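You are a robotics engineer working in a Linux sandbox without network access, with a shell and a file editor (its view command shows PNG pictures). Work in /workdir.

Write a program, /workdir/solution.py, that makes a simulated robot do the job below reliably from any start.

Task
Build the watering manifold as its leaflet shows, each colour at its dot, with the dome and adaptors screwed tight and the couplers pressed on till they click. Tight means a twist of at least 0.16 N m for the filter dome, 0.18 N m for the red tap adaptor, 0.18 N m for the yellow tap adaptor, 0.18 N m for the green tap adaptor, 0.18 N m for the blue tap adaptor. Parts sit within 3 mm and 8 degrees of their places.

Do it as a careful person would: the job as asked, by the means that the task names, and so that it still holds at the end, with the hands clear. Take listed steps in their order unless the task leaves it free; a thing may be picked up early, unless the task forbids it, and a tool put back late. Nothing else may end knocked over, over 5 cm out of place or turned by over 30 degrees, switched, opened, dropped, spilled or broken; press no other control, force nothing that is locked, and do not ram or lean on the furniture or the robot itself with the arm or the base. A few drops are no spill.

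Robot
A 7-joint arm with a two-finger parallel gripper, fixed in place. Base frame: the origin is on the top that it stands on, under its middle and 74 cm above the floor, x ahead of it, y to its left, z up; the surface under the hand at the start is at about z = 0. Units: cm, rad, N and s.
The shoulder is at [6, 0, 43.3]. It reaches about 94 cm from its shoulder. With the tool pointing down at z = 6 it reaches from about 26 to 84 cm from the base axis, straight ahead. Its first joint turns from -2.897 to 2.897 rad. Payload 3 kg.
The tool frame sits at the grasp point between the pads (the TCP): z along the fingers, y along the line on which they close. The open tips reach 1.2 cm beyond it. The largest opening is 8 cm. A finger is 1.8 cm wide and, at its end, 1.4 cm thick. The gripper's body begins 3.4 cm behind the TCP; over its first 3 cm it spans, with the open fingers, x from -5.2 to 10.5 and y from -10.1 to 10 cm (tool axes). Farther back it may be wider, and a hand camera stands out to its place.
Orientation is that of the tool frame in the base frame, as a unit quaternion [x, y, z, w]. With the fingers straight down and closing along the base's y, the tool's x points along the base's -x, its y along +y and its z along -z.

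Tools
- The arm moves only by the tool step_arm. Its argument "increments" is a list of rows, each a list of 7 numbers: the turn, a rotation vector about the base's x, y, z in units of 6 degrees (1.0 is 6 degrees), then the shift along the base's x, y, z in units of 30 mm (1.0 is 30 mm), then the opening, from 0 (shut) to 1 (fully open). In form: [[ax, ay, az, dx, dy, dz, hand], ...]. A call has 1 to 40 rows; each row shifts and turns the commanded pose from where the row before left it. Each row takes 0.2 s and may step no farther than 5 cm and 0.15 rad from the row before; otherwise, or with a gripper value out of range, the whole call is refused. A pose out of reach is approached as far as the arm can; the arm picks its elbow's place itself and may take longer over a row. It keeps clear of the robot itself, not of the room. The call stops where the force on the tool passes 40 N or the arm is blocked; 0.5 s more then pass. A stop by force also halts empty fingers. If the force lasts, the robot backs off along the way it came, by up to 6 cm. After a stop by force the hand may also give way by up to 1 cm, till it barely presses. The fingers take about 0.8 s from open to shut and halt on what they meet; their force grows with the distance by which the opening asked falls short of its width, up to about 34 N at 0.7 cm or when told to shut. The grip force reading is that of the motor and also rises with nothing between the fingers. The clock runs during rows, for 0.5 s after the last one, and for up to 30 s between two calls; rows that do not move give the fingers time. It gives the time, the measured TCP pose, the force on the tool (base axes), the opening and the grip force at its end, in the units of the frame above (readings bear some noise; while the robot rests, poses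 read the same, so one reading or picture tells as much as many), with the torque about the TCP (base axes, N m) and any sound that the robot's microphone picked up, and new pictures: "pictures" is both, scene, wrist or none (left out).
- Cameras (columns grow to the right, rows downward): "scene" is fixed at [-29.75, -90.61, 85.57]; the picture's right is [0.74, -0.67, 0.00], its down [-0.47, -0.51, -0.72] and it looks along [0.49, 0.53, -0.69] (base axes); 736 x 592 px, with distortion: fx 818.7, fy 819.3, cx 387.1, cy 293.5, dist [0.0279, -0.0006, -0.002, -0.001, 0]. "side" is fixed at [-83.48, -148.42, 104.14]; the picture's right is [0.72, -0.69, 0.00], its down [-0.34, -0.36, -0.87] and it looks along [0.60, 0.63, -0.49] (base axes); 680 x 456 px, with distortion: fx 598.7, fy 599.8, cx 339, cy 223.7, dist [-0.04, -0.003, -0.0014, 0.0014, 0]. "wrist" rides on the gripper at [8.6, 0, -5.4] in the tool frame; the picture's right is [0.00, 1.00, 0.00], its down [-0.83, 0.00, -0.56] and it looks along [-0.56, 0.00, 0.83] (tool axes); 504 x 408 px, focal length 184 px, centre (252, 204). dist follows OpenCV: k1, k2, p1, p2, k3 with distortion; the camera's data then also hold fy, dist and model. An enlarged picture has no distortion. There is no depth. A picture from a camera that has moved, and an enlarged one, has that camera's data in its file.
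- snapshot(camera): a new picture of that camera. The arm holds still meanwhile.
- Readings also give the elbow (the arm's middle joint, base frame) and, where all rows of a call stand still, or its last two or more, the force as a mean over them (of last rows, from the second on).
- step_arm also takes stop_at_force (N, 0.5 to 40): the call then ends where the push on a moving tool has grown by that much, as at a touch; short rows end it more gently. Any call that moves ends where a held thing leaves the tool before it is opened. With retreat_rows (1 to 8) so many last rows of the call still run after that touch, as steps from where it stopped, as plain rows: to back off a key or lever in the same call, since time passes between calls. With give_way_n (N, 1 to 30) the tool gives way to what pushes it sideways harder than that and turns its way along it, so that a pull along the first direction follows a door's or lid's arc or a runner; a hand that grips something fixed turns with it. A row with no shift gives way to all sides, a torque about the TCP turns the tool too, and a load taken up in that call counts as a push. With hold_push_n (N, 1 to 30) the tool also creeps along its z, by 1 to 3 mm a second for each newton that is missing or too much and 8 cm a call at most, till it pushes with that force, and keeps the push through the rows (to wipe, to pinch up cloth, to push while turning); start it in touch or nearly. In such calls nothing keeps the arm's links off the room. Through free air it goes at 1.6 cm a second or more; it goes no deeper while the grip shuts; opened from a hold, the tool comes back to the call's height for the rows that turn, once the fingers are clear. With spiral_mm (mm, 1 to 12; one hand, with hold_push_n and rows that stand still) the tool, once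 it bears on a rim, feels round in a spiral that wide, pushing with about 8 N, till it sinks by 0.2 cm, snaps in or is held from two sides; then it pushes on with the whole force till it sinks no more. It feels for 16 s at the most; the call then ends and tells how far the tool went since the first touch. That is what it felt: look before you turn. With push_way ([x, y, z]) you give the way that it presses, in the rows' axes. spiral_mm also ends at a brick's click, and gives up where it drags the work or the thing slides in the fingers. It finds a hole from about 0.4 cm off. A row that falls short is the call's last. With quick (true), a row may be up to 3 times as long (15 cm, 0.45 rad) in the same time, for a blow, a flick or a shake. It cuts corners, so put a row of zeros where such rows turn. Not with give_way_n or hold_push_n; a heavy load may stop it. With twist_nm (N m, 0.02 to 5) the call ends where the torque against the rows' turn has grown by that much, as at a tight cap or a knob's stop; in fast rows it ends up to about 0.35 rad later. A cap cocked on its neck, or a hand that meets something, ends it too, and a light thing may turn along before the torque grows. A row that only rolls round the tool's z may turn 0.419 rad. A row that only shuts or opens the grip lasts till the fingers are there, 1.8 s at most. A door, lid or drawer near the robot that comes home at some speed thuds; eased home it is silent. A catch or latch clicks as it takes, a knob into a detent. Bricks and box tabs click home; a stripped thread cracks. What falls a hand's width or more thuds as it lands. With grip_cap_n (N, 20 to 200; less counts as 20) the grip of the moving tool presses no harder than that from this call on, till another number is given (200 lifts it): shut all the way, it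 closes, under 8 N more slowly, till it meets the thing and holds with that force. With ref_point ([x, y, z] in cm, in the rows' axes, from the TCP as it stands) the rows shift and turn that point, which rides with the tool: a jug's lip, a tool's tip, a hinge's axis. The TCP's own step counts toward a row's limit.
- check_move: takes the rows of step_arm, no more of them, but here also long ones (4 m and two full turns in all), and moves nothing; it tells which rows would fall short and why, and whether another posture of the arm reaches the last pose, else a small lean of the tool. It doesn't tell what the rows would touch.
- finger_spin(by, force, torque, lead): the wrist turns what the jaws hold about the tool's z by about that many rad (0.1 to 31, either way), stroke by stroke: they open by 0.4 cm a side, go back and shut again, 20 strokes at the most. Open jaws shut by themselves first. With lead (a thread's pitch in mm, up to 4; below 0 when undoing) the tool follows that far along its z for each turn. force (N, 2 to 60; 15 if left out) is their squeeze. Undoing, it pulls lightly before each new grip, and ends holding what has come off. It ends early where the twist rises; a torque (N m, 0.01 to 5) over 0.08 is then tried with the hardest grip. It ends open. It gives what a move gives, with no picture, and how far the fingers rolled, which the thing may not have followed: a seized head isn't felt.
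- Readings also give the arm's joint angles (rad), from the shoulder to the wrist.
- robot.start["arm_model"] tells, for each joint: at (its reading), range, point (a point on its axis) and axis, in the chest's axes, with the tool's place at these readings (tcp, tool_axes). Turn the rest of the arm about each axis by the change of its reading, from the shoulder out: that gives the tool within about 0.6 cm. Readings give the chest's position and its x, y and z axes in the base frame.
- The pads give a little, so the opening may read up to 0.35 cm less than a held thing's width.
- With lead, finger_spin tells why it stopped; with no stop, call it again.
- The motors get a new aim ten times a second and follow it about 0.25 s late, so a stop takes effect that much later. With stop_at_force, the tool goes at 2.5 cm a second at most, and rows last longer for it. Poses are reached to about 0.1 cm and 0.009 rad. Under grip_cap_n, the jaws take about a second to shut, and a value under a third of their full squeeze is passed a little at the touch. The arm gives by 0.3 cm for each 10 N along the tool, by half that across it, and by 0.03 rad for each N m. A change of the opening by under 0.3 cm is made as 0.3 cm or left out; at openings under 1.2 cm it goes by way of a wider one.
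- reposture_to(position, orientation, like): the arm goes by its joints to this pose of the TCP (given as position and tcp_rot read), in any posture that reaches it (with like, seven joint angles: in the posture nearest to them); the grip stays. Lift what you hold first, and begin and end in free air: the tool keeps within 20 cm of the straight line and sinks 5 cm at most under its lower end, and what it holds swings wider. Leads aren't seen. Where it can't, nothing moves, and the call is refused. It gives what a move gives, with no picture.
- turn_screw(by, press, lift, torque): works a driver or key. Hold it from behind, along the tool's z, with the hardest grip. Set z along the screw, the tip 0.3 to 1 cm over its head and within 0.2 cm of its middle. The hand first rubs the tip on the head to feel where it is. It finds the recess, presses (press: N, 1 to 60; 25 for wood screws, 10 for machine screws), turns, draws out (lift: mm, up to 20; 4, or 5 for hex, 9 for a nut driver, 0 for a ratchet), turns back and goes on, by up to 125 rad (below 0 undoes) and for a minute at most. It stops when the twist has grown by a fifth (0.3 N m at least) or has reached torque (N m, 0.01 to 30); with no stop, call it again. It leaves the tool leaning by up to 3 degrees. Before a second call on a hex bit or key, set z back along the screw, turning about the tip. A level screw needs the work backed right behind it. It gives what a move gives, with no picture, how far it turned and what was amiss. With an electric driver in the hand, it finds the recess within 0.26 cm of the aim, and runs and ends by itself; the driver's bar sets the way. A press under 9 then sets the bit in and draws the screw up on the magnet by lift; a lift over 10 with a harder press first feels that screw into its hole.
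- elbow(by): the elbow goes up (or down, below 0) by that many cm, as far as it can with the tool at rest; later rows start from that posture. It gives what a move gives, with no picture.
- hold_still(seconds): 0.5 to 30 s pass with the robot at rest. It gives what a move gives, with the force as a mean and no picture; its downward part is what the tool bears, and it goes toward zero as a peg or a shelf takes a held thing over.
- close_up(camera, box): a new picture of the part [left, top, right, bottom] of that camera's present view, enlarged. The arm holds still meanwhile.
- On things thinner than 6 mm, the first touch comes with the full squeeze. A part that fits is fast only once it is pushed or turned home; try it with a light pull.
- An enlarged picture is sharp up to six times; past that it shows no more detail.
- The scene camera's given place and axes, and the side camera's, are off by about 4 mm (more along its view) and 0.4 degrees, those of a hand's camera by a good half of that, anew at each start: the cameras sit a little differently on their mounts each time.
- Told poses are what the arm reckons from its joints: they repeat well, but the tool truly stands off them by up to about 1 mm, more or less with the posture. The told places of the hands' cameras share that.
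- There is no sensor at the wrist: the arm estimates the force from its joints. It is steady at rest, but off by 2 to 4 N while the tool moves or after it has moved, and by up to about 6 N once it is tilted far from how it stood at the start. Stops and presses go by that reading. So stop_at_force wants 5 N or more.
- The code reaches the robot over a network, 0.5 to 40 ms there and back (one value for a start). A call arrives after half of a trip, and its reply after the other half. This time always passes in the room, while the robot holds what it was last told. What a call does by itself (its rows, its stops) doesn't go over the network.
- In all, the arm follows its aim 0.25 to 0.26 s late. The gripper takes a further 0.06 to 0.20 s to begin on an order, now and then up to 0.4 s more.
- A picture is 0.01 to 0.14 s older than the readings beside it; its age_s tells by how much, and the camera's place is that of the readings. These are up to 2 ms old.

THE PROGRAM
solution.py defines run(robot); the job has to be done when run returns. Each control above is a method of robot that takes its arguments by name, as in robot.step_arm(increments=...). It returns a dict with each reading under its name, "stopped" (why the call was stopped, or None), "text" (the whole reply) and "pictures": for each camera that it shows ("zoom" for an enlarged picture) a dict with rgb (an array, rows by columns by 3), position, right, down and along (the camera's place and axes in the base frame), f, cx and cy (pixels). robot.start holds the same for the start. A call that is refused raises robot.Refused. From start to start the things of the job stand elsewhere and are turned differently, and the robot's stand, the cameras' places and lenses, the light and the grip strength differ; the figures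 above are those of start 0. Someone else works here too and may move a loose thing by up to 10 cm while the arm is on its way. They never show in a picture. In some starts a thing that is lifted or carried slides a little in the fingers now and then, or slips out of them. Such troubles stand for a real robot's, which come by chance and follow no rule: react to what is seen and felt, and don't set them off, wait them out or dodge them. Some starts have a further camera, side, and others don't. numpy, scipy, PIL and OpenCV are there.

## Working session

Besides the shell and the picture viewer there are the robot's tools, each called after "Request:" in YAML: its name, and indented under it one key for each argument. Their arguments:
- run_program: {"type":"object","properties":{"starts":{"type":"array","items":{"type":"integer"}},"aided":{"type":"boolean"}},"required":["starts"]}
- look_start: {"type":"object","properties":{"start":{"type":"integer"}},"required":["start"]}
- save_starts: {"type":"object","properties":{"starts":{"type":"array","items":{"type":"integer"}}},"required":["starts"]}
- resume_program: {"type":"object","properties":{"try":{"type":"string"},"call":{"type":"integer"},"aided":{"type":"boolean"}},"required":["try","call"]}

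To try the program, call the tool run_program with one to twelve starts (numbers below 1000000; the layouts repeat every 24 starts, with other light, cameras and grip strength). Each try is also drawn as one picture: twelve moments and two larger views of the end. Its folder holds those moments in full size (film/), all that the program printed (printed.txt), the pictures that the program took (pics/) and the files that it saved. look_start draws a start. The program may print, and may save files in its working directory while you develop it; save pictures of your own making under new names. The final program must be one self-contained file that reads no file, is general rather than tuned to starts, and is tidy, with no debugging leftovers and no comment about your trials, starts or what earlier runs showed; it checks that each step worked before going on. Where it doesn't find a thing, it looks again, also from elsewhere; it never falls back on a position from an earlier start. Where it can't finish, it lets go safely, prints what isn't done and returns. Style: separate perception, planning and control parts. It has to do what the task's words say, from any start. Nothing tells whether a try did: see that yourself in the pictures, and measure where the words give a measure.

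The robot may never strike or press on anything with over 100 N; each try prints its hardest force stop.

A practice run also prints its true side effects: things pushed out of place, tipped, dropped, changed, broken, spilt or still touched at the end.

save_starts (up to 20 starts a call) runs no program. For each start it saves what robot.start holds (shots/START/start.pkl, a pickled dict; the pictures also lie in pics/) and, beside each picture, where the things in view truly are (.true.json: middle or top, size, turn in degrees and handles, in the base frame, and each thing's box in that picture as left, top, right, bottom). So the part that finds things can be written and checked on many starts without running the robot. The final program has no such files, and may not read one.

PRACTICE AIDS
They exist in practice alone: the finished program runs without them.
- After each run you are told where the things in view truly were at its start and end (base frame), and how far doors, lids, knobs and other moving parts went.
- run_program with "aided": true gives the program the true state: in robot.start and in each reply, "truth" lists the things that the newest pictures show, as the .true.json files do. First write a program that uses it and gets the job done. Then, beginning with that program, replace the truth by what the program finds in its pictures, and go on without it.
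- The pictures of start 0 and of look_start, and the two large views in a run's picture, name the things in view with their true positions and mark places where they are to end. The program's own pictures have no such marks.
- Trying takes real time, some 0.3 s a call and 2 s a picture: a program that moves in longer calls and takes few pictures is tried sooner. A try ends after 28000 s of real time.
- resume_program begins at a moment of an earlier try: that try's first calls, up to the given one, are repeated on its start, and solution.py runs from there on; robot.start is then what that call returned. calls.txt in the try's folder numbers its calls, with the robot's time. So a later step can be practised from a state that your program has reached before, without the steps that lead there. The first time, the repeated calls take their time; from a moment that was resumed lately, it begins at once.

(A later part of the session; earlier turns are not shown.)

```bash
cd /workdir/dev; cat src/22_parts.py src/23_stock.py
```

```text
# ======================================================================================
# Perception: the parts
# ======================================================================================

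@cache
def material(shape):
    """A raster over (height, radius), 50 cells a cm, of what lies well inside a shape."""
    mirrored = np.vstack([shape.profile, shape.profile[::-1] * (-1, 1)])
    raster = np.zeros((int(shape.length * 50) + 51, 400), np.uint8)
    cv2.fillPoly(raster, [np.round(mirrored * 50 + (200, 25)).astype(np.int32)], 1)
    return cv2.erode(raster, np.ones((5, 5), np.uint8))[:, 200:] > 0


class Sketch:
    """What an eye sees of a shape at a pose: points along its edges and spread over its faces."""

    AROUND = 36

    def __init__(self, shape, frame, eye, occluders=()):
        self.shape, self.frame, self.occluders = shape, frame, occluders
        self.eye = carry(inverse(frame), eye)
        self.bearing = np.arctan2(self.eye[1], self.eye[0])
        self.runs = np.diff(shape.profile, axis=0)
        self.normals = unit(self.runs[:, ::-1] * (1, -1))
        self.angles = self.bearing + (np.arange(self.AROUND) + 0.5) * 2 * np.pi / self.AROUND

    @staticmethod
    def turned(spots, angles):
        return np.stack(np.broadcast_arrays(spots[..., 0] * np.cos(angles), spots[..., 0] * np.sin(angles),
                                            spots[..., 1]), axis=-1)

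    def facing(self, points, faces):
        return np.sum(self.turned(self.normals[faces, None], self.angles) * unit(self.eye - points), axis=-1)

    def in_sight(self, points):
        raster = material(self.shape)
        steps = np.linspace(0.04, 1, 26)[:, None] * np.hypot(self.shape.length, 2 * self.shape.radius)
        along = points[:, None] + steps * unit(self.eye - points)[:, None]
        rows = np.clip(along[..., 2] * 50 + 25.5, 0, len(raster) - 1).astype(int)
        columns = np.minimum(np.hypot(along[..., 0], along[..., 1]) * 50 + 0.5, raster.shape[1] - 1).astype(int)
        return ~raster[rows, columns].any(axis=1) & ~hidden(carry(self.frame, self.eye), carry(self.frame, points),
                                                            self.occluders)

    def edges(self):
        """Points, directions and weighted lengths of the visible edges, in the part's frame."""
        corners = np.arange(1, len(self.runs))
        points = self.turned(self.shape.profile[corners, None], self.angles)
        below, above = self.facing(points, corners - 1) > 0, self.facing(points, corners) > 0
        paints = np.array([corner[2] for corner in self.shape.outline])
        bend = 1 - np.sum(self.normals[corners - 1] * self.normals[corners], axis=1)
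        plain = np.where(paints[corners - 1] != paints[corners], 1.0, 0.45 * np.minimum(bend, 1))
        weights = np.where(below ^ above, 1.0, (below & above) * plain[:, None])
        weights = weights * self.shape.profile[corners, :1] * 2 * np.pi / self.AROUND
        directions = np.broadcast_to(self.turned(X[:2], self.angles + np.pi / 2), points.shape)
        pieces = [(points[weights > 0], directions[weights > 0], weights[weights > 0]), *self.flanks()]
        points, directions, weights = map(np.concatenate, zip(*pieces))
        seen = self.in_sight(points)
        slant = np.linalg.norm(np.cross(directions, unit(self.eye - points)), axis=-1)
        return points[seen], directions[seen], (weights * slant)[seen]

    def flanks(self):
        """The lines along which the round faces turn away from the eye."""
        for start, run, normal in zip(self.shape.profile, self.runs, self.normals):
            grazing = (start @ normal - normal[1] * self.eye[2]) / (normal[0] * np.hypot(*self.eye[:2]) + 1e-9)
            if normal[0] > 0.1 and abs(grazing) < 1:
                spots, share = self.along_face(start, run, 0.25)
                for angle in self.bearing + np.arccos(grazing) * np.array([-1, 1]):
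                    yield (self.turned(spots, angle), np.tile(unit(self.turned(run, angle)), (len(spots), 1)),
                           np.full(len(spots), share))

    @staticmethod
    def along_face(start, run, spacing):
        count = int(np.linalg.norm(run) / spacing) + 1
        return start + (np.arange(count)[:, None] + 0.5) / count * run, np.linalg.norm(run) / count

    def faces(self):
        """Points, paints and apparent areas on the visible faces, in the part's frame."""
        bands = [(face, spot, share) for face in range(len(self.runs))
                 for spots, share in [self.along_face(self.shape.profile[face], self.runs[face], 0.6)] for spot in spots]
        faces, spots, shares = map(np.array, zip(*bands))
        points = self.turned(spots[:, None], self.angles)
        areas = self.facing(points, faces) * (spots[:, 0] * shares)[:, None] * 2 * np.pi / self.AROUND
        paints = np.repeat([PAINTS.index(self.shape.outline[face][2]) for face in faces], self.AROUND)
        points, areas = points.reshape(-1, 3), areas.ravel()
        seen = np.flatnonzero(areas > 0)
        seen = seen[self.in_sight(points[seen])]
        return points[seen], paints[seen], areas[seen]


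PAINTS = ('own', 'orange', 'black', 'white', 'light', 'pale', 'grey', 'dim')


def paint_evidence(tints, colour):
    """For each paint, how much each pixel speaks for it rather than for the bench: -1 to 1."""
    vivid = ramp(tints.saturation, 0.2, 0.35)
    bright = ramp(tints.light, 1.0, 1.3) * (1 - vivid)
    pale = bright * ramp(tints.saturation, 0.015, 0.04) * tints.near_hue(-150, 40)
    own = tints.vivid(colour) if colour else 0 * vivid
    return np.array([2 * own - 1,
                     1.5 * tints.vivid('orange', 9) - 0.5,
                     1.5 * ramp(tints.light, 0.7, 0.45) * (1 - vivid) - 0.5,
                     1.3 * bright - 0.3 - 0.7 * vivid,
                     0.5 * bright - vivid,
                     pale + 0.5 * bright - 0.5,
                     -vivid,
                     0 * vivid], np.float32)


class Fitter:
    """Finds the pose of a part in a small piece of a view."""

    BINS = 8
    EDGE_WORTH = 0.6

    def __init__(self, view, target, radius, scale, grey=None, occluders=()):
        self.patch = view.patch(target, radius, scale)
        self.scale, self.occluders = scale, list(occluders)
        self.grey = self.bench_grey() if grey is None else grey
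        self.tints = Tints(self.patch.rgb, self.grey)
        smooth = cv2.GaussianBlur(np.log(self.patch.rgb / self.grey + 0.25), (0, 0), 1.0)
        self.slopes = [np.nan_to_num(cv2.Sobel(smooth, -1, dx, 1 - dx, scale=1 / 8)) for dx in (1, 0)]

    def bench_grey(self):
        size = self.patch.size[0]
        pixels = np.stack(np.meshgrid(*[np.arange(0.5, size, 4)] * 2), axis=-1)
        bare = ~hidden(self.patch.eye, self.patch.on_level(pixels, 0.05), self.occluders)
        return usual_grey(self.patch.rgb[::4, ::4][bare] if bare.mean() > 0.15 else self.patch.rgb)

    def contrast(self, slopes, normals):
        """How plain an edge with these normals is, from 0 to 1."""
        across = np.linalg.norm(slopes[0] * normals[..., :1] + slopes[1] * normals[..., 1:], axis=-1)
        along = np.linalg.norm(slopes[1] * normals[..., :1] - slopes[0] * normals[..., 1:], axis=-1)
        return np.maximum(across - 0.7 * along, 0)

    @cached_property
    def edge_evidence(self):
        angles = np.arange(self.BINS) * np.pi / self.BINS
        contrast = np.array([self.contrast(self.slopes, np.array([np.cos(a), np.sin(a)], np.float32)) for a in angles])
        return np.array([cv2.dilate(layer / (layer + 0.04), np.ones((2, 2))) for layer in contrast]) - 0.3

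    def edge_pixels(self, sketch):
        points, directions, weights = sketch.edges()
        pixels = self.patch.project(carry(sketch.frame, points))
        ahead = unit(self.patch.project(carry(sketch.frame, points + 0.01 * directions)) - pixels)
        return points, pixels, ahead[:, ::-1] * (1, -1), weights

    def agreement(self, shape, frame, evidence, shifts=np.zeros((1, 2), int)):
        """The evidence for a pose under each shift in pixels, and the most that there could be."""
        def gather(layers, which, pixels, weights):
            places = np.clip(np.nan_to_num(pixels).astype(int) + shifts[:, None], 0, self.patch.size[0] - 1)
            return layers[which, places[..., 1], places[..., 0]] @ weights

        sketch = Sketch(shape, frame, self.patch.eye, self.occluders)
        points, paints, areas = sketch.faces()
        _, pixels, normals, weights = self.edge_pixels(sketch)
        bins = np.round(np.arctan2(normals[:, 1], normals[:, 0]) * self.BINS / np.pi).astype(int) % self.BINS
        total = (gather(evidence, paints, self.patch.project(carry(frame, points)), areas)
                 + self.EDGE_WORTH * gather(self.edge_evidence, bins, pixels, weights))
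        most = areas @ np.array([1, 1, 1, 1, 0.5, 1, 0, 0])[paints] + self.EDGE_WORTH * 0.6 * weights.sum()
        return total, most + 0.2

    def refine(self, shape, frame, freedoms, reaches=(0.3, 0.2, 0.12, 0.08)):
        """Draw a pose onto the picture's edges. A freedom is a shift and a turn about the part's middle."""
        freedoms = np.array(freedoms, float)
        for reach in reaches:
            points, pixels, normals, weights = self.edge_pixels(Sketch(shape, frame, self.patch.eye, self.occluders))
            if len(points) < 12:
                break
            gaps, plainness = self.nearest_edges(pixels, normals, reach)
            middle, points = carry(frame, shape.middle), carry(frame, points)
            moved = points + 0.01 * (freedoms[:, None, :3] + np.cross(freedoms[:, None, 3:], points - middle))
            rates = np.sum((self.patch.project(moved) - pixels) * normals, axis=-1).T / (0.01 * self.scale)
            change = np.zeros(len(freedoms))
            for spread in (reach, reach / 2, reach / 3):
                trust = weights * plainness / (1 + ((gaps - rates @ change) / spread) ** 2) ** 2
                change = np.linalg.solve(rates.T * trust @ rates + 0.004 * np.eye(len(change)), rates.T * trust @ gaps)
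            shift, turn = np.split(change @ freedoms, 2)
            frame = pose(Rotation.from_rotvec(turn).as_matrix(), middle + shift) @ shifted(frame, -middle)
        return frame

    def nearest_edges(self, pixels, normals, reach):
        """How far along each normal the likeliest edge lies, in cm, and how plain it is."""
        offsets = np.linspace(-reach, reach, 2 * int(reach * self.scale) + 5)
        places = pixels[:, None] + offsets[:, None] * self.scale * normals[:, None]
        contrast = np.nan_to_num(self.contrast([lookup(slope, places) for slope in self.slopes], normals[:, None]))
        before, middle, after = contrast[:, :-2], contrast[:, 1:-1], contrast[:, 2:]
        worth = (middle >= np.maximum(before, after)) * middle / (middle + 0.04) * np.exp(-(offsets[1:-1] / reach) ** 2)
        best = np.arange(len(pixels)), worth.argmax(axis=1)
        between = (after[best] - before[best]) / (2 * (2 * middle[best] - before[best] - after[best]) + 1e-9)
        return offsets[1:-1][best[1]] + np.clip(between, -0.5, 0.5) * (offsets[1] - offsets[0]), worth[best]

    def candidates(self, shape, colour, frames, reach, keep):
        """The best of these poses, each with the best shift across the view: (evidence, pose, shift in px)."""
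        steps = np.arange(-int(reach * self.scale), int(reach * self.scale) + 1, max(int(0.14 * self.scale), 1))
        shifts = np.array(list(product(steps, steps)))
        evidence, found = paint_evidence(self.tints, colour), []
        for frame in frames:
            total, _ = self.agreement(shape, frame, evidence, shifts)
            found.append((total.max(), frame, shifts[total.argmax()]))
        return sorted(found, key=lambda candidate: -candidate[0])[:keep]

    def moved(self, shape, frame, pixel):
        """A pose shifted on its level till the part's middle is seen at a pixel."""
        middle = carry(frame, shape.middle)
        return shifted(frame, self.patch.on_level(pixel, middle[2]) - middle)

    def judge(self, shape, colour, frame):
        total, most = self.agreement(shape, frame, paint_evidence(self.tints, colour))
        return total[0], Part(shape, colour, frame, total[0] / (most + 0.1 * shape.length * shape.radius))


# Freedoms of a fit, each a shift and a turn.
ON_BENCH = np.array([(1, 0, 0, 0, 0, 0), (0, 1, 0, 0, 0, 0), (0, 0, 0, 0, 0, 0.5)])
ANYHOW = np.diag([1, 1, 1, 0.3, 0.3, 0.3])


def in_the_way(eye, target, radius, solids):
    """Those of the solids that may hide something within a radius of the target."""
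    line = np.linspace(eye, target, 30)
    return [solid for solid in solids if (solid.distance(line) < np.linspace(1, radius + 1, 30)).any()]


def identify(view, target, shapes, colour, solids, level=0.0, reach=2.0):
    """The part of one of these shapes that best explains what rests on a level near the line of sight to a target."""
    occluders = in_the_way(view.eye, target, reach + 3.5, solids)
    rough = Fitter(view, target, reach + 4.2, 14, occluders=occluders)
    found = []
    for shape in shapes:
        frames = [rough.moved(shape, shape.resting(target, np.radians(tilt), heading, level), rough.patch.centre)
                  for tilt in shape.rests for heading in (np.arange(0, 2 * np.pi, np.pi / 12) if tilt % 180 else [0])]
        for _, frame, shift in rough.candidates(shape, colour, frames, reach, 5):
            frame = rough.moved(shape, frame, rough.patch.centre + shift)
            found.append(rough.judge(shape, colour, rough.refine(shape, frame, ON_BENCH, (0.35, 0.2))))
    found.sort(key=lambda candidate: -candidate[0])
    fine = Fitter(view, target, reach + 4.2, 28, rough.grey, occluders)
    return max((fine.judge(part.shape, colour, fine.refine(part.shape, part.pose, ON_BENCH, (0.2, 0.12, 0.08)))
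                for _, part in found[:4]), key=lambda candidate: candidate[0])[1]


def fit_in_hand(view, tool, held, opening, grey):
    """A held part, given and returned in the tool's frame, as it has slid or turned between the pads."""
    shape, frame = held.shape, tool @ held.pose
    fitter = Fitter(view, carry(frame, shape.middle), shape.length / 2 + 3, 36, grey, hand_solids(tool, opening))
    across, closing, along = tool[:3, :3].T
    freedoms = [np.r_[across, 0, 0, 0], np.r_[along, 0, 0, 0], np.r_[0.3 * closing, 0, 0, 0], np.r_[0, 0, 0, 0.3 * closing]]
    starts = [tool @ pose(spin(Y, pitch), (0, 0, slide)) @ held.pose
              for pitch in np.linspace(-0.4, 0.4, 5) for slide in np.linspace(-1.2, 1.2, 13)]
    starts = [frame] + [start for _, start, _ in fitter.candidates(shape, held.colour, starts, 0, 4)]
    part = max((fitter.judge(shape, held.colour, fitter.refine(shape, start, freedoms)) for start in starts),
               key=lambda candidate: candidate[0])[1]
    return replace(part, pose=inverse(tool) @ part.pose)


def fit_on_seat(view, part, solids, grey):
    """A part that should sit on its seat, at the height at which it is seen."""
    shape = part.shape
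    fitter = Fitter(view, part.middle, shape.length / 2 + 3, 36, grey, in_the_way(view.eye, part.middle, 4, solids))
    starts = [shifted(part.pose, height * Z) for height in np.arange(-0.3, 2.4, 0.15)]
    freedoms = np.diag([0.1, 0.1, 1, 0, 0, 0])[:3]
    return max((fitter.judge(shape, part.colour, fitter.refine(shape, start, freedoms, (0.15, 0.1, 0.08)))
                for _, start, _ in fitter.candidates(shape, part.colour, starts, 0, 3)),
               key=lambda candidate: candidate[0])[1]


# ======================================================================================
# Perception: taking stock of the bench, and the cameras
# ======================================================================================

@dataclass
class Spot:
    """Something seen on the bench, with the shapes and the colour that it may have."""
    place: np.ndarray
    shapes: tuple
    colour: str = None


class Overview:
    """A wide view of the hand camera, laid flat on the bench."""

    STEP = 0.2
    LEVEL = 1.6

    def __init__(self, view, world):
        self.view, self.world = view, world
        middle = carry(inverse(world.bench), view.eye)[:2]
        span = min(1.5 * view.eye[2], 50)
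        self.grid = level_grid(world.bench, np.maximum(middle - span, (-BENCH_HALF_WIDTH, BENCH_FRONT)),
                               np.minimum(middle + span, (BENCH_HALF_WIDTH, BENCH_BACK)), self.STEP, self.LEVEL)
        self.clear = self.sees(self.grid)
        rgb = np.where(self.clear[..., None], view.colours(self.grid), np.nan)
        self.tints = Tints(rgb, self.background(rgb))

    def sees(self, points):
        """Whether points are in the picture, sharp enough, and not behind anything that is known to be there."""
        world, offset = self.world, points - self.view.eye
        distance = np.linalg.norm(offset, axis=-1)
        seen = self.view.shows(points, 5) & (distance < 54) & (-offset[..., 2] > 0.6 * distance)
        print_on_plate = [post(world.manifold, DOT_RADIUS, 0, self.LEVEL, *dot[:2]) for dot in DOTS]
        print_on_plate.append(box(world.manifold, (-16.7, -4.7, 0), (-10.3, -3.3, self.LEVEL)))
        masks = [replace(solid, margin=solid.margin + 0.4)
                 for solid in world.pipework() + print_on_plate + [world.leaflet()] + BODY]
        masks.append(box(world.bench, (-LEAFLET_WIDTH / 2 - 1, -1, 0), (LEAFLET_WIDTH / 2 + 1, BENCH_BACK, 2)))
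        seen[seen] = ~hidden(self.view.eye, points[seen], masks)
        return seen

    def background(self, rgb):
        """The bench's own grey at each place, which changes slowly with the light."""
        coarse = rgb[::4, ::4].copy()
        coarse[self.world.plate().distance(self.grid[::4, ::4]) < 1.5] = np.nan
        coarse = np.where(np.isnan(coarse), usual_grey(coarse), coarse)
        smooth = cv2.blur(cv2.medianBlur(coarse.astype(np.uint8), 25).astype(np.float32), (7, 7))
        return cv2.resize(smooth, rgb.shape[1::-1]) + 1

    @cached_property
    def wood(self):
        tints = self.tints
        mask = (tints.near_hue(HUES['wood'], 9) > 0.5) & (tints.saturation > 0.12) & (tints.saturation < 0.55)
        return max(blobs(mask, 20 / self.STEP ** 2), key=np.sum, default=None)

    def block(self):
        """A box round the wooden block and whether all of it is in view, or None."""
        if self.wood is None:
            return None
        middle, size, degrees = cv2.minAreaRect(self.grid[self.wood][:, :2].astype(np.float32))
        half = np.array(size) / 2
        whole = self.clear[cv2.dilate(self.wood.astype(np.uint8), np.ones((5, 5))) > 0].all()
        return box(flat_pose(*middle, np.radians(degrees)), (*-half, 0), (*half, BLOCK_HEIGHT)), whole

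    def spots(self):
        """The places where something stands out from the bench, the surest kinds first."""
        tints = self.tints
        off_wood = True if self.wood is None else cv2.dilate(self.wood.astype(np.uint8), np.ones((7, 7))) == 0
        kinds = [(tints.vivid(colour) > 0.6, 1.0, (ADAPTOR, COUPLER), colour) for colour in COLOURS]
        kinds += [((tints.light > 1.2) & (tints.saturation < 0.17), 0.8, (INSERT, SCREEN, DOME), None),
                  ((tints.near_hue(HUES['orange'], 9) > 0.5) & (tints.saturation > 0.17) & off_wood, 0.4, (SCREEN,), None)]
        return [Spot(self.grid[blob].mean(axis=0), shapes, colour) for mask, least, shapes, colour in kinds
                for blob in blobs(mask & self.clear, least / self.STEP ** 2)
                if blob.sum() < 70 / self.STEP ** 2 and (INSERT not in shapes or self.stands_out(blob))]

    def stands_out(self, blob):
        """Whether a blob is lighter than the bench on nearly all sides."""
        near, far = (cv2.dilate(blob.astype(np.uint8), np.ones((size, size))) > 0 for size in (5, 11))
        around = self.tints.light[far & ~near & self.clear]
        return len(around) > 0.5 * np.sum(far & ~near) and self.tints.light[blob].mean() > 1.13 * np.percentile(around, 75)

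    def explains(self, part, spot):
        beyond = spot.place + 2 * unit(spot.place - self.view.eye)
        return spot.colour in (None, part.colour) and hidden(self.view.eye, beyond, part.solids(0.5))
```

```bash
cd /workdir/dev; cat src/30_arm.py src/31_paths.py
```

```text
# ======================================================================================
# Planning: the arm's kinematics and what it may touch
# ======================================================================================

SHOULDER = np.array([6.0, 0.0, 43.3])
UPPER_ARM = np.array([8.25, 0.0, 31.6])
FOREARM = np.array([-8.25, 0.0, 38.4])
WRIST_TO_TCP = np.array([-8.8, 0.0, 20.7])
JOINT_AXES = (Z, Y, Z, Y, Z, Y, Z)
FULL_OPENING = 8.0

# Spheres that cover the links: (link, joint they are measured from, offset, radius).
LINK_SPHERES = (
    [(2, 0, (0, 0, z), 6.5) for z in (12, 19, 26)]
    + [(2, 1, (0, y, 0), 6.5) for y in (-5, 5)]
    + [(4, 2, (0, 0, z), 6.2) for z in (-31, -25, -19)]
    + [(4, 2, (0, y, z), 4.2) for y in (-6, 6) for z in (-14, -8)]
    + [(5, 2, (0, y, 0), 5.2) for y in (-6, 0, 6)]
    + [(5, 2, (-8.8, 0, z), 4.8) for z in (-4, 0, 4, 7.5)]
    + [(5, 2, (-4.4, y, 0), 4.5) for y in (-2, 2)])
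LINK_RADII = np.array([sphere[3] for sphere in LINK_SPHERES])
OUTER_LINKS = np.array([sphere[1] == 2 and sphere[2][2] > -15 for sphere in LINK_SPHERES])

STAND = [box(pose(), (-19.8, -13.3, 6.8), (14.5, 22.2, 10.0)),
         post(pose(), 12.5, 0.0, 7.0),
         post(pose(), 4.0, 10.0, 150.0, x=-16.0, y=18.0)]
TRUNK = [box(pose(), (-10.0, -9.5, 10.0), (8.0, 9.5, 22.0)),
         post(pose(), 7.3, 10.0, 32.0, x=SHOULDER[0]),
         post(pose(), 11.5, 33.0, 50.0, x=SHOULDER[0])]
BODY = STAND + TRUNK


def forward(joints):
    """The links' rotations, the places of shoulder, elbow and wrist, and the tool's pose."""
    joints = np.asarray(joints, float)
    rotations = [spin(Z, joints[..., 0])]
    for i in range(1, 7):
        rotations.append(rotations[-1] @ spin(JOINT_AXES[i], joints[..., i]))
    elbow = SHOULDER + rotations[2] @ UPPER_ARM
    wrist = elbow + rotations[3] @ FOREARM
    return rotations, (SHOULDER, elbow, wrist), pose(rotations[6], wrist + rotations[5] @ WRIST_TO_TCP)


def tool_pose(joints):
    return forward(joints)[2]


def postures(tools, rolls):
    """Joint angles for n tool poses and m angles of the last joint: (n, 4 m, 7), nan where none."""
    last = np.broadcast_to(rolls, (len(tools), np.shape(rolls)[-1]))
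    link6 = tools[:, None, :3, :3] @ spin(Z, -last)
    reach = tools[:, None, :3, 3] - link6 @ WRIST_TO_TCP - SHOULDER
    upper, fore = np.linalg.norm(UPPER_ARM), np.linalg.norm(FOREARM)
    kink = np.arctan2(UPPER_ARM[0], UPPER_ARM[2]) - np.arctan2(FOREARM[0], FOREARM[2])
    in6 = np.einsum('nmij,nmi->nmj', link6, reach)
    found = []
    with np.errstate(invalid='ignore'):
        q4 = kink + np.arccos((np.sum(reach ** 2, axis=-1) - upper ** 2 - fore ** 2) / (2 * upper * fore))
        in4 = spin(Y, -q4) @ UPPER_ARM + FOREARM
        swing = np.arccos(in4[..., 2] / np.hypot(in6[..., 0], in6[..., 2]))
    for side in (1, -1):
        q6 = wrapped(side * swing - np.arctan2(in6[..., 0], in6[..., 2]))
        in5 = (spin(Y, q6) @ in6[..., None])[..., 0]
        q5 = wrapped(np.arctan2(0, in4[..., 0]) - np.arctan2(in5[..., 1], in5[..., 0]))
        link3 = link6 @ spin(Y, -q6) @ spin(Z, -q5) @ spin(Y, -q4)
        for lean in (1, -1):
            q1 = np.arctan2(lean * link3[..., 1, 2], lean * link3[..., 0, 2])
            q2 = lean * np.arccos(np.clip(link3[..., 2, 2], -1, 1))
            q3 = np.arctan2(lean * link3[..., 2, 1], -lean * link3[..., 2, 0])
            found.append(np.stack([q1, q2, q3, q4, q5, q6, last], axis=-1))
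    return np.concatenate(found, axis=1)


def lattice(low, high, step):
    """Points on the faces of a box."""
    axes = [np.linspace(a, b, max(2, int(np.ceil((b - a) / step)) + 1)) for a, b in zip(low, high)]
    points = np.array(list(product(*axes)))
    return points[(np.isclose(points, low) | np.isclose(points, high)).any(axis=1)]


@cache
def hand_pieces(opening):
    """The two fingers, the palm, and the fittings and camera beside it, as point sets in the tool frame."""
    tip = lattice((-0.95, 0, -0.55), (0.95, 1.45, 1.2), 0.9)
    shank = np.vstack([lattice((-1.0, y, z), (1.0, y + 0.8, z), 1.0) for y, z in ((1.2, -1.4), (1.8, -2.3), (1.8, -3.2))])
    finger = np.vstack([tip, shank]) + (0, opening / 2, 0)
    palm = np.vstack([lattice((-1.9, -10.1, -3.4), (1.9, 10.1, -3.4), 1.05)]
                     + [lattice((-x, -10.2, z), (x, 10.2, z), 1.9) for x, z in ((2.25, -5.5), (2.55, -8), (2.85, -11))])
    camera = carry(pose(spin(Y, -0.6), (9.3, 0, -6.65)), lattice((-1.3,) * 3, (1.3,) * 3, 1.3))
    return [finger, finger * (1, -1, 1), palm, camera,
            lattice((-5.2, -2.0, -8.3), (-2.9, 2.0, -4.5), 1.35),
            np.linspace((3.0, 0, -9.0), (8.0, 0, -6.8), 5),
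            lattice((-3.5, -9.0, -15.0), (3.5, 10.4, -11.5), 3.3)]


def clearance(points, solids, radii=0.0):
    """The least distance from each of n point clouds (n, m, 3) to the solids."""
    least = np.full(len(points), np.inf)
    middle = points.mean(axis=1)
    spread = np.max(np.linalg.norm(points - middle[:, None], axis=-1) + radii, axis=1)
    for solid in solids:
        near = solid.distance(middle) - spread < np.minimum(least, 6.0)
        if near.any():
            least[near] = np.minimum(least[near], (solid.distance(points[near]) - radii).min(axis=1))
    return np.minimum(least, 6.0)


def hand_clearance(tools, opening, solids):
    """The least distance from the hand to the solids, for a stack of tool poses of any shape."""
    flat = tools.reshape(-1, 4, 4)
    gaps = [clearance(carry(flat, piece), solids) for piece in hand_pieces(opening)]
    return np.min(gaps, axis=0).reshape(tools.shape[:-2])


def hand_solids(tool, opening):
    """The fingers and the palm, as things that hide what lies behind them."""
    fingers = [((-0.95, 0, -0.55), (0.95, 1.45, 1.2)), ((-1.05, 0.3, -3.4), (1.05, 2.6, -0.55))]
    return [box(tool, (-2.0, -10.2, -6.0), (2.0, 10.2, -3.4))] + [
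        box(tool @ pose(spin(Z, side)) @ pose(position=(0, opening / 2, 0)), low, high, margin=0.05)
        for side in (0, np.pi) for low, high in fingers]


def link_centres(joints):
    rotations, anchors, _ = forward(joints)
    return np.stack([anchors[joint] + rotations[link] @ np.array(offset, float)
                     for link, joint, offset, _ in LINK_SPHERES], axis=-2)


def arm_clearance(joints, solids):
    centres = link_centres(joints)
    return np.minimum(clearance(centres, solids + STAND + [BENCH_TOP], LINK_RADII),
                      clearance(centres[:, OUTER_LINKS], TRUNK, LINK_RADII[OUTER_LINKS]))


class Kinematics:
    """Chooses postures for tool poses and finds free ways between postures."""

    LIMIT_MARGIN = 0.07
    ARM_MARGIN = 1.0

    def __init__(self, arm_model):
        self.low, self.high = np.array(arm_model['range'], float).T

    def strain(self, joints):
        """How awkward a posture is; infinite beyond the joints' ends."""
        room = np.minimum(joints - self.low, self.high - joints) - self.LIMIT_MARGIN
        cost = (np.sum(np.square(np.maximum(0.35 - room, 0) / 0.28), axis=-1)
                + 0.25 * joints[..., 2] ** 2 + 0.3 * joints[..., 4] ** 2
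                + 6 * np.maximum(-0.45 - joints[..., 1], 0) + 2 * np.maximum(0.9 - joints[..., 3], 0))
        with np.errstate(invalid='ignore'):
            return np.where((room > 0).all(axis=-1) & (joints[..., 3] > 0.62), cost, np.inf)

    def solve(self, strokes, solids, near=None, pull=0.15, roll=0.0):
        """The best postures along each stroke of tool poses (n, k, 4, 4), and their cost.

        They leave the last joint room to roll on by `roll`."""
        count, length = strokes.shape[:2]
        rolls = np.arange(self.low[6], self.high[6] - roll, 0.06)
        joints = postures(strokes.reshape(-1, 4, 4), rolls).reshape(count, length, 4 * len(rolls), 7).swapaxes(1, 2)
        cost = self.strain(joints).max(axis=2)
        if length > 1:
            cost = cost + 3 * np.maximum(np.abs(np.diff(joints, axis=2)).max(axis=(2, 3)) - 0.35, 0)
        if near is not None:
            cost = cost + pull * np.linalg.norm(joints[:, :, 0] - near, axis=-1)
        cost = np.nan_to_num(cost, nan=np.inf, posinf=np.inf)
        best, best_cost = np.zeros((count, length, 7)), np.full(count, np.inf)
        for choice in np.argsort(cost, axis=1).T[:24:2]:
            unsolved = np.flatnonzero(np.isinf(best_cost) & np.isfinite(cost[np.arange(count), choice]))
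            if not len(unsolved):
                break
            tried = joints[unsolved, choice[unsolved]]
            free = arm_clearance(tried.reshape(-1, 7), solids).reshape(-1, length).min(axis=1) > self.ARM_MARGIN
            best[unsolved[free]] = tried[free]
            best_cost[unsolved[free]] = cost[unsolved[free], choice[unsolved[free]]]
        return best, best_cost

    def leg_is_free(self, start, goal, solids, layer, opening, load):
        """Whether the straight way between two postures keeps clear, easing off near its ends."""
        joints = np.linspace(start, goal, int(np.abs(goal - start).max() / 0.03) + 3)
        tools = tool_pose(joints)
        from_start, to_goal = (np.linalg.norm(tools[:, :3, 3] - end[:3, 3], axis=1) for end in tools[[0, -1]])

        def keeps(gap, wanted, rise=0.15):
            eased = np.minimum(gap[0] + rise * from_start, gap[-1] + rise * to_goal) - 0.25
            return (gap >= np.minimum(wanted, eased)).all()

        return (keeps(hand_clearance(tools, opening, [layer]), 1.0, 0.05) and keeps(arm_clearance(joints, solids), 1.5)
                and keeps(hand_clearance(tools, opening, solids + BODY), 2.0)
                and (load is None or keeps(clearance(carry(tools, load), solids + BODY + [layer]), 2.0)))

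    def raised(self, joints, height, solids, inward=0.0):
        """A posture near the given one with the tool at a height, and drawn in towards the shoulder."""
        tool = tool_pose(joints)
        outward = (tool[:3, 3] - SHOULDER) * (1, 1, 0)
        radius = np.linalg.norm(outward)
        goal = shifted(tool, max(height - tool[2, 3], 0) * Z + inward * (38 - radius) * unit(outward))
        found, cost = self.solve(goal[None, None], solids, near=joints, pull=3.0)
        return found[0, 0] if np.isfinite(cost[0]) else None

    def way(self, start, goal, solids, layer, opening, load=None):
        """Postures that lead from start to goal, as low as the things on the bench allow; or None."""
        def free(a, b):
            return self.leg_is_free(a, b, solids, layer, opening, load)

        def roomy(joints):
            return (joints is not None and np.isfinite(self.strain(joints))
                    and hand_clearance(tool_pose(joints), opening, solids + BODY + [layer]) > 1.0
                    and arm_clearance(joints[None], solids)[0] > self.ARM_MARGIN)

        if free(start, goal):
            return [goal]
        trees = [[start]], [[goal]]
        for side, via in self.vias(start, goal, solids):
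            if not roomy(via):
                continue
            branches = sorted(trees[side], key=lambda branch: self.length(branch + [via]))
            branch = next((branch + [via] for branch in branches[:5] if free(branch[-1], via)), None)
            if branch is None:
                continue
            trees[side].append(branch)
            for way in sorted((branch + other[::-1] for other in trees[1 - side]), key=self.length)[:5]:
                if free(via, way[len(branch)]):
                    return way[::1 - 2 * side][1:]
        return None

    def vias(self, start, goal, solids):
        """Postures to go by, each with the end (0 or 1) that it is tried from: above the ends, then anywhere."""
        for height, inward in product((12, 16, 21, 27, 34, 42), (0.0, 0.6)):
            yield from enumerate(self.raised(end, height, solids, inward) for end in (start, goal))
            yield 0, self.raised((start + goal) / 2, height, solids, inward)
        chance = np.random.default_rng(0)
        for count in range(400):
            via = start + chance.uniform(-0.1, 1.1, 7) * (goal - start) + chance.normal(0, 0.15 + count / 800, 7)
            yield count % 2, via

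    @staticmethod
    def length(way):
        return np.linalg.norm(np.diff(way, axis=0), axis=1).sum()
```

```bash
cd /workdir/dev; cat src/32_plans.py
```

```text
# ======================================================================================
# Planning: grasps
# ======================================================================================

DOWN = np.diag([-1.0, 1.0, -1.0])
YAWS = np.radians(np.arange(0, 360, 15))
PAD_CENTRE = 0.32       # beyond the TCP
LIFT = 6.5              # of the hand over the pose in which it grasps or lets go
UPRIGHT = 0.12          # a part that is tilted less stands upright
STROKE = np.pi / 2      # of the hand as it screws


@dataclass
class Grasps:
    """Tool poses that take hold of a part, with what each costs and the opening that they need."""
    tools: np.ndarray
    costs: np.ndarray
    opening: float
    tilt: float = None      # of the part's axis when it is set down; None if it is set down as it lay


def open_for(shape):
    return 2 * shape.radius + 2.0


def release_for(shape):
    return 2 * shape.radius + 0.9


def cramped(room, enough=2.0):
    return 3 * np.square(1 - np.minimum(room, enough) / enough)


def height_cost(tools, opening):
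    """What it costs to have the hand so near the bench; infinite where it would touch."""
    lowest = (tools[..., 2, :3] @ np.vstack(hand_pieces(opening)).T).min(axis=-1) + tools[..., 2, 3]
    return np.where((lowest > 0.14) & (tools[..., 2, 2] < -0.5), cramped(lowest, 0.6), np.inf)


def grasp_cost(part, tools, opening):
    """What it costs to have the open hand so near the part and the bench, and so far from plumb."""
    costs = height_cost(tools, opening) + 2 * (1 + tools[..., 2, 2]) + 6 * tools[..., 2, 1] ** 2
    room = hand_clearance(tools[np.isfinite(costs)], opening, part.solids())
    costs[np.isfinite(costs)] += np.where(room > 0.25, cramped(room, 0.8), np.inf)
    return costs


def best_of_rows(tools, costs):
    best = np.arange(len(tools)), costs.argmin(axis=1)
    return tools[best], costs[best]


def top_grasps(part):
    tools = pose(spin(Z, YAWS) @ DOWN, carry(part.pose, (0, 0, part.shape.hold)))
    return Grasps(tools, np.zeros(len(tools)), open_for(part.shape))


def pads_on_barrel(part, turns):
    """Tool poses (turns, places, 4, 4) with the pads on a part's barrel, and a cost for being off its middle."""
    bottom, top = part.shape.barrel
    rim = min(0.7, (top - bottom) / 2)
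    heights = np.linspace(bottom + rim, top - rim, int((top - bottom) / 0.6) + 1)
    heights, rises = np.array(list(product(np.r_[heights, top - rim + np.array([0.25, 0.5])], (0, 0.2, 0.4, 0.55)))).T
    pads = heights[:, None] * part.axis + rises[:, None] * Z
    off = np.linalg.norm(pads - np.clip(pads @ part.axis, bottom + rim, top - rim)[:, None] * part.axis, axis=-1)
    pads = part.pose[:3, 3] + pads[off < 0.62]
    return pose(turns[:, None], pads - PAD_CENTRE * turns[:, None, :, 2]), 3 * off[off < 0.62] ** 2


def setting_down(part, tools, tilt):
    """For each grasp, the tool's pose that sets the part down over the origin with its axis at a tilt."""
    if tilt is None:
        return shifted(tools, -part.middle * (1, 1, 0) - carry(part.pose, part.shape.hull)[:, 2].min() * Z)
    held = inverse(tools) @ part.pose
    pitch = np.arctan2(held[..., 0, 2], -held[..., 2, 2])
    turns = DOWN @ spin(Y, pitch - np.where(pitch < 0, -tilt, tilt))
    middle = turns @ carry(held, [part.shape.middle])[..., 0, :, None]
    return pose(turns, carry(part.shape.resting((0, 0), tilt, 0), part.shape.middle) - middle[..., 0])


def side_grasps(part):
    """Grasps square across the barrel, for each tilt at which they can set the part down, the most upright first."""
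    turns = part.pose[:3, :3] @ np.array([spin(Z, roll) @ DOWN @ spin(Y, pitch) for roll, pitch in product(
        np.radians(np.arange(0, 360, 10)), np.radians(np.arange(-180, 180, 9)))])
    tools, costs = pads_on_barrel(part, turns[(turns[:, 2, 2] < -0.5) & (np.abs(turns[:, 2, 1]) < 0.4)])
    opening = open_for(part.shape)
    costs = costs + grasp_cost(part, tools, opening)
    for tilt in np.radians(part.shape.rests):
        puts = setting_down(part, tools, tilt)
        grasps = Grasps(*best_of_rows(tools, costs + height_cost(puts, opening) + 2 * (1 + puts[..., 2, 2])), opening, tilt)
        if tilt < part.tilt + 0.8 and np.isfinite(grasps.costs).any():
            yield grasps


def skew_grasps(part):
    """Grasps askew or off centre, the mildest first. They may turn the part, and only serve to get it out of a corner."""
    yaws, pitches, rolls = np.radians(list(product(range(0, 360, 10), range(-54, 55, 18), (-11, 0, 11)))).T
    turns = spin(Z, yaws) @ DOWN @ spin(Y, pitches) @ spin(X, rolls)
    skews = np.arcsin(np.abs(turns[:, :, 1] @ part.axis))
    narrow = open_for(part.shape)
    for least, most, opening in ((0, 0.4, narrow), (0, 0.4, narrow + 2), (0.4, 0.8, narrow + 1), (0.8, 2.0, narrow + 3)):
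        chosen, opening = (skews >= least) & (skews < most), min(opening, FULL_OPENING)
        if not chosen.any():
            continue
        tools, costs = pads_on_barrel(part, turns[chosen])
        tools, costs = best_of_rows(tools, costs + 0.3 * np.linalg.norm(tools[..., :3, 3] - part.middle, axis=-1)
                                    + height_cost(tools, opening))
        asides = np.array([-1, 0, 1]) * (opening - narrow) / 2
        tools = tools[:, None] @ pose(position=asides[:, None] * Y)
        costs = (costs + 3 * skews[chosen])[:, None] + 0.5 * np.abs(asides) + grasp_cost(part, tools, opening)
        yield Grasps(tools.reshape(-1, 4, 4), costs.ravel(), opening)


def next_grasps(part):
    """A few unlike tool poses that would bring a part on."""
    if part.tilt < UPRIGHT:
        return top_grasps(part).tools[::8]
    grasps = next(side_grasps(part), None) or next(skew_grasps(part))
    sides = [np.where((grasps.tools[:, 2, 0] > 0) == camera_up, grasps.costs, np.inf) for camera_up in (True, False)]
    return grasps.tools[[side.argmin() for side in sides]]


# ======================================================================================
# Planning: looks, moves of parts, and the way onto a seat
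# ======================================================================================

@dataclass
class Visit:
    """A pose of the tool down among the things, with the pose and posture above from which it is reached."""
    tool: np.ndarray
    hover: np.ndarray
    joints: np.ndarray
    cost: float


@dataclass
class Move:
    """How a part is picked up, and where it is set down; nowhere if it goes on to its seat."""
    part: Part
    opening: float
    pick: Visit
    place: Visit = None


class Planner:
    """Chooses what the hand does, from what is known of the world."""

    ROOM = 0.35

    def __init__(self, kinematics, eyes, world):
        self.kinematics, self.eyes, self.world = kinematics, eyes, world
        self.whim = 0.0     # how much say chance has, so that what has failed is not tried over and over
        self.chance = np.random.default_rng(0)

    def whims(self, count):
        return self.whim * self.chance.random(count)

    def way(self, start, goal, opening, load=None):
        """Postures from start to goal, above whatever may lie on the bench unseen."""
        layer = replace(BENCH_TOP, margin=6.0 if load is None else 3.0)
        way = self.kinematics.way(start, goal, self.world.solids(), layer, opening, load)
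        if way is None:
            raise Trouble('there is no free way for the arm')
        return way

    def reachable(self, strokes, costs, solids, near, pull=0.15, roll=0.0):
        """Visits for those strokes of tool poses, from hover to goal, that the arm can make; the best first."""
        order, visits = np.argsort(costs)[:np.isfinite(costs).sum()], []
        for start in range(0, len(order), 60):
            batch = order[start:start + 60]
            if visits and visits[0].cost < costs[batch[0]] + 0.5:
                break
            joints, strains = self.kinematics.solve(strokes[batch], solids, near, pull, roll)
            visits += [Visit(stroke[-1], stroke[0], postures_along[0], cost) for stroke, postures_along, cost
                       in zip(strokes[batch], joints, costs[batch] + strains) if np.isfinite(cost)]
            visits.sort(key=lambda visit: visit.cost)
        return visits

    def look(self, target, distance, joints, side=None, outline=ring(3.0, 0, 8)):
        """A posture from which the hand camera sees a place, if asked from about a compass side; or None."""
        leans, bearings, distances, yaws = np.array(list(product(
            np.radians((0, -20, 20, -40, 40)), np.radians((5, 20, 35)), (distance, distance + 7), YAWS[::2]))).T
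        turns = spin(Z, yaws) @ DOWN @ spin(Y, leans)
        sights = distances[:, None] * (spin(Y, -bearings) @ Z) + self.eyes.mount[:3, 3]
        tools = pose(turns, target - (turns @ sights[..., None])[..., 0])
        eyes = (tools @ self.eyes.mount)[:, :3, 3]
        costs = (2 * leans) ** 2 + (4 * (angle_between(eyes - target, Z) - 0.4)) ** 2 + 0.1 * (distances - distance)
        if side is not None:
            costs += 2 * wrapped(yaws + np.pi - side) ** 2
        solids = self.world.solids()
        blockers = [solid for solid in [self.world.leaflet()] + self.world.pipework() + BODY
                    if solid.distance(target + outline).min() > 0]
        costs += 12 * hidden(eyes[:, None], target + outline, blockers).mean(axis=1)
        room = hand_clearance(tools, FULL_OPENING, solids + BODY + [replace(BENCH_TOP, margin=6.0)])
        visits = self.reachable(tools[:, None], np.where((room > 3) & (costs < 14), costs, np.inf), solids, joints, 0.4)
        return visits[0].joints if visits else None

    def descents(self, grasps, part, near, picking):
        """Visits to those tool poses that the open hand can come down to, straight down or along its fingers."""
        solids = self.world.solids(without=part)
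        keep = np.flatnonzero(np.isfinite(grasps.costs))
        keep = keep[hand_clearance(grasps.tools[keep], grasps.opening, solids + BODY) > self.ROOM]
        tools, costs = grasps.tools[keep], grasps.costs[keep] + self.whims(len(keep))
        backs = tools[:, :3, 2] / tools[:, 2:3, 2]
        slanted = np.linalg.norm(backs, axis=1) > 1.04
        lifts = LIFT * np.vstack([np.tile(Z, (len(tools), 1)), backs[slanted]])
        tools, costs = np.concatenate([tools, tools[slanted]]), np.r_[costs, costs[slanted] + 1.0]
        ways = shifted(tools[:, None], np.linspace(1, 0, 5)[:, None] * lifts[:, None])
        room = hand_clearance(ways, grasps.opening, solids + BODY).min(axis=1)
        costs = np.where(room > self.ROOM, costs + cramped(room), np.inf)
        if picking:
            costs += self.lifting_cost(part, ways, grasps.opening, solids + BODY)
        return self.reachable(ways[:, [0, -1]], costs, solids, near, pull=0.15 if picking else 0.4)

    def lifting_cost(self, part, ways, opening, solids):
        """Infinite where the hand would strike the part or the part something else; high where it is out of sight."""
        hull = carry(part.pose, part.shape.hull)
        lifts = ways[:, :, None, :3, 3] - ways[:, -1:, None, :3, 3]
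        room = clearance((hull + lifts).reshape(-1, *hull.shape), solids).reshape(ways.shape[:2])
        free = ((room.min(axis=1) > np.minimum(room[:, -1] - 0.1, 0.5))
                & (hand_clearance(ways[:, :-1], opening, part.solids()).min(axis=1) > 0.25))
        eyes = (ways[:, 0] @ self.eyes.mount)[:, None, :3, 3]
        return np.where(free, 5 * hidden(eyes, hull, solids).mean(axis=1), np.inf)

    def move_for(self, part, joints):
        """The move that brings a part nearest to its seat: onto it, upright, or to a better place; or None."""
        if part.tilt < UPRIGHT:
            grasps = top_grasps(part)
            picks = self.descents(grasps, part, joints, picking=True)
            if picks:
                return Move(part, grasps.opening, picks[0])
        return self.move_aside(part, joints)

    def move_aside(self, part, joints, away_from=None):
        """The move that sets a part down at a free place, as nearly upright as one grasp can; or None."""
        for grasps in chain(side_grasps(part), skew_grasps(part)):
            for pick in self.descents(grasps, part, joints, picking=True)[:2]:
                place = self.place_for(part, grasps, pick, away_from)
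                if place:
                    return Move(part, grasps.opening, pick, place)
        return None

    def free_places(self, part, joints, away_from):
        """Places on the bench with room for a part, and their costs; the best first."""
        world = self.world
        spots = level_grid(world.bench, (-44, -42), (44.1, -3), 2.5, 0.0).reshape(-1, 3)
        room = np.min([solid.distance(spots + z * Z) for solid in world.solids(without=part) + BODY for z in (1, 7)],
                      axis=0) - part.shape.length / 2
        reach = np.linalg.norm((spots - SHOULDER)[:, :2], axis=1)
        costs = (cramped(room, 6.0) + np.square(np.maximum(np.abs(reach - 46) - 8, 0) / 6) + self.whims(len(spots))
                 + 0.04 * np.linalg.norm(spots - tool_pose(joints)[:3, 3], axis=1)
                 + 0.02 * np.linalg.norm(spots - world.manifold[:3, 3], axis=1))
        usable = (room > 1.5) & (away_from is None or np.linalg.norm(spots - away_from, axis=1) > 18)
        order = np.argsort(np.where(usable, costs, np.inf))[:usable.sum()]
        return spots[order], costs[order]

    def place_for(self, part, grasps, pick, away_from=None):
        """A visit that sets a part down where its next grasp is easy, or None."""
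        put = setting_down(part, pick.tool, grasps.tilt)
        onward = next_grasps(replace(part, pose=put @ inverse(pick.tool) @ part.pose))
        spots, costs = self.free_places(part, pick.joints, away_from)
        for batch in (slice(0, 24, 3), slice(24, 96, 8), slice(96, None, 16)):
            frames = pose(spin(Z, YAWS), spots[batch, None]).reshape(-1, 4, 4)
            prospects = np.minimum(self.prospects(frames[:, None] @ onward, part), 12 if batch.stop is None else np.inf)
            places = Grasps(frames @ put, np.repeat(costs[batch], len(YAWS)) + prospects, grasps.opening)
            visits = self.descents(places, part, pick.joints, picking=False)
            if visits:
                return visits[0]
        return None

    def prospects(self, tools, part):
        """For each row of tool poses, the cost of the easiest."""
        flat, solids = tools.reshape(-1, 4, 4), self.world.solids(without=part)
        room = hand_clearance(flat, open_for(part.shape), solids + BODY)
        costs = np.where(room > 1.2, cramped(room, 3.0), np.inf)
        costs[room > 1.2] += 1.5 * self.kinematics.solve(flat[room > 1.2, None], solids)[1]
        return costs.reshape(tools.shape[:2]).min(axis=1)

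    def seat_visit(self, seat, joints):
        """The way down onto a seat, with room for a whole stroke if it is screwed, from a hover that shows the dots.

        The hover is turned against the pose on the seat by as much as that takes."""
        world, solids = self.world, self.world.solids(without=seat)
        tools = top_grasps(world.on_seat(seat)).tools
        hovers = shifted(tools, (max(world.tallest(), seat.mouth) + 2.0 - seat.home) * Z)
        stroke = STROKE if seat.fastening == 'screw' else 0.0
        room = hand_clearance(tools[:, None] @ pose(spin(Z, np.linspace(0, stroke, 13))), release_for(seat.shape),
                              solids + BODY).min(axis=1)
        dots = np.array([len(self.dots_in_view(hover, seat.shape)) for hover in hovers])
        turns = wrapped(YAWS[:, None] - YAWS)
        views = np.where((dots >= 2) & (turns > -0.01) & (turns < stroke + 0.01), 0.7 * (4 - dots) + 0.2 * turns, np.inf)
        costs = np.where(room > 0.15, cramped(room, 1.2) + views.min(axis=1), np.inf) + self.whims(len(tools))
        visits = self.reachable(np.stack([hovers, tools], axis=1), costs, solids, joints, roll=stroke + 0.3)
        if not visits:
            raise Trouble('the hand cannot get at the seat')
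        best = np.abs(tools - visits[0].tool).sum(axis=(1, 2)).argmin()
        posture = visits[0].joints + np.eye(7)[6] * turns[best, views[best].argmin()]
        return replace(visits[0], hover=tool_pose(posture), joints=posture)

    def dots_in_view(self, tool, shape):
        """The numbers of the dots that the hand camera sees whole while the hand holds a part from above."""
        view = self.eyes.expected(tool)
        held = Part(shape, None, tool @ pose(DOWN, (0, 0, shape.hold)))
        rims = carry(self.world.manifold, DOTS[:, None] + ring(DOT_RADIUS + 0.3, 0.05, 8))
        blockers = held.solids(0.2) + hand_solids(tool, 2 * shape.radius) + self.world.pipework()
        return np.flatnonzero((view.shows(rims, 4) & ~hidden(view.eye, rims, blockers)).all(axis=1))
```

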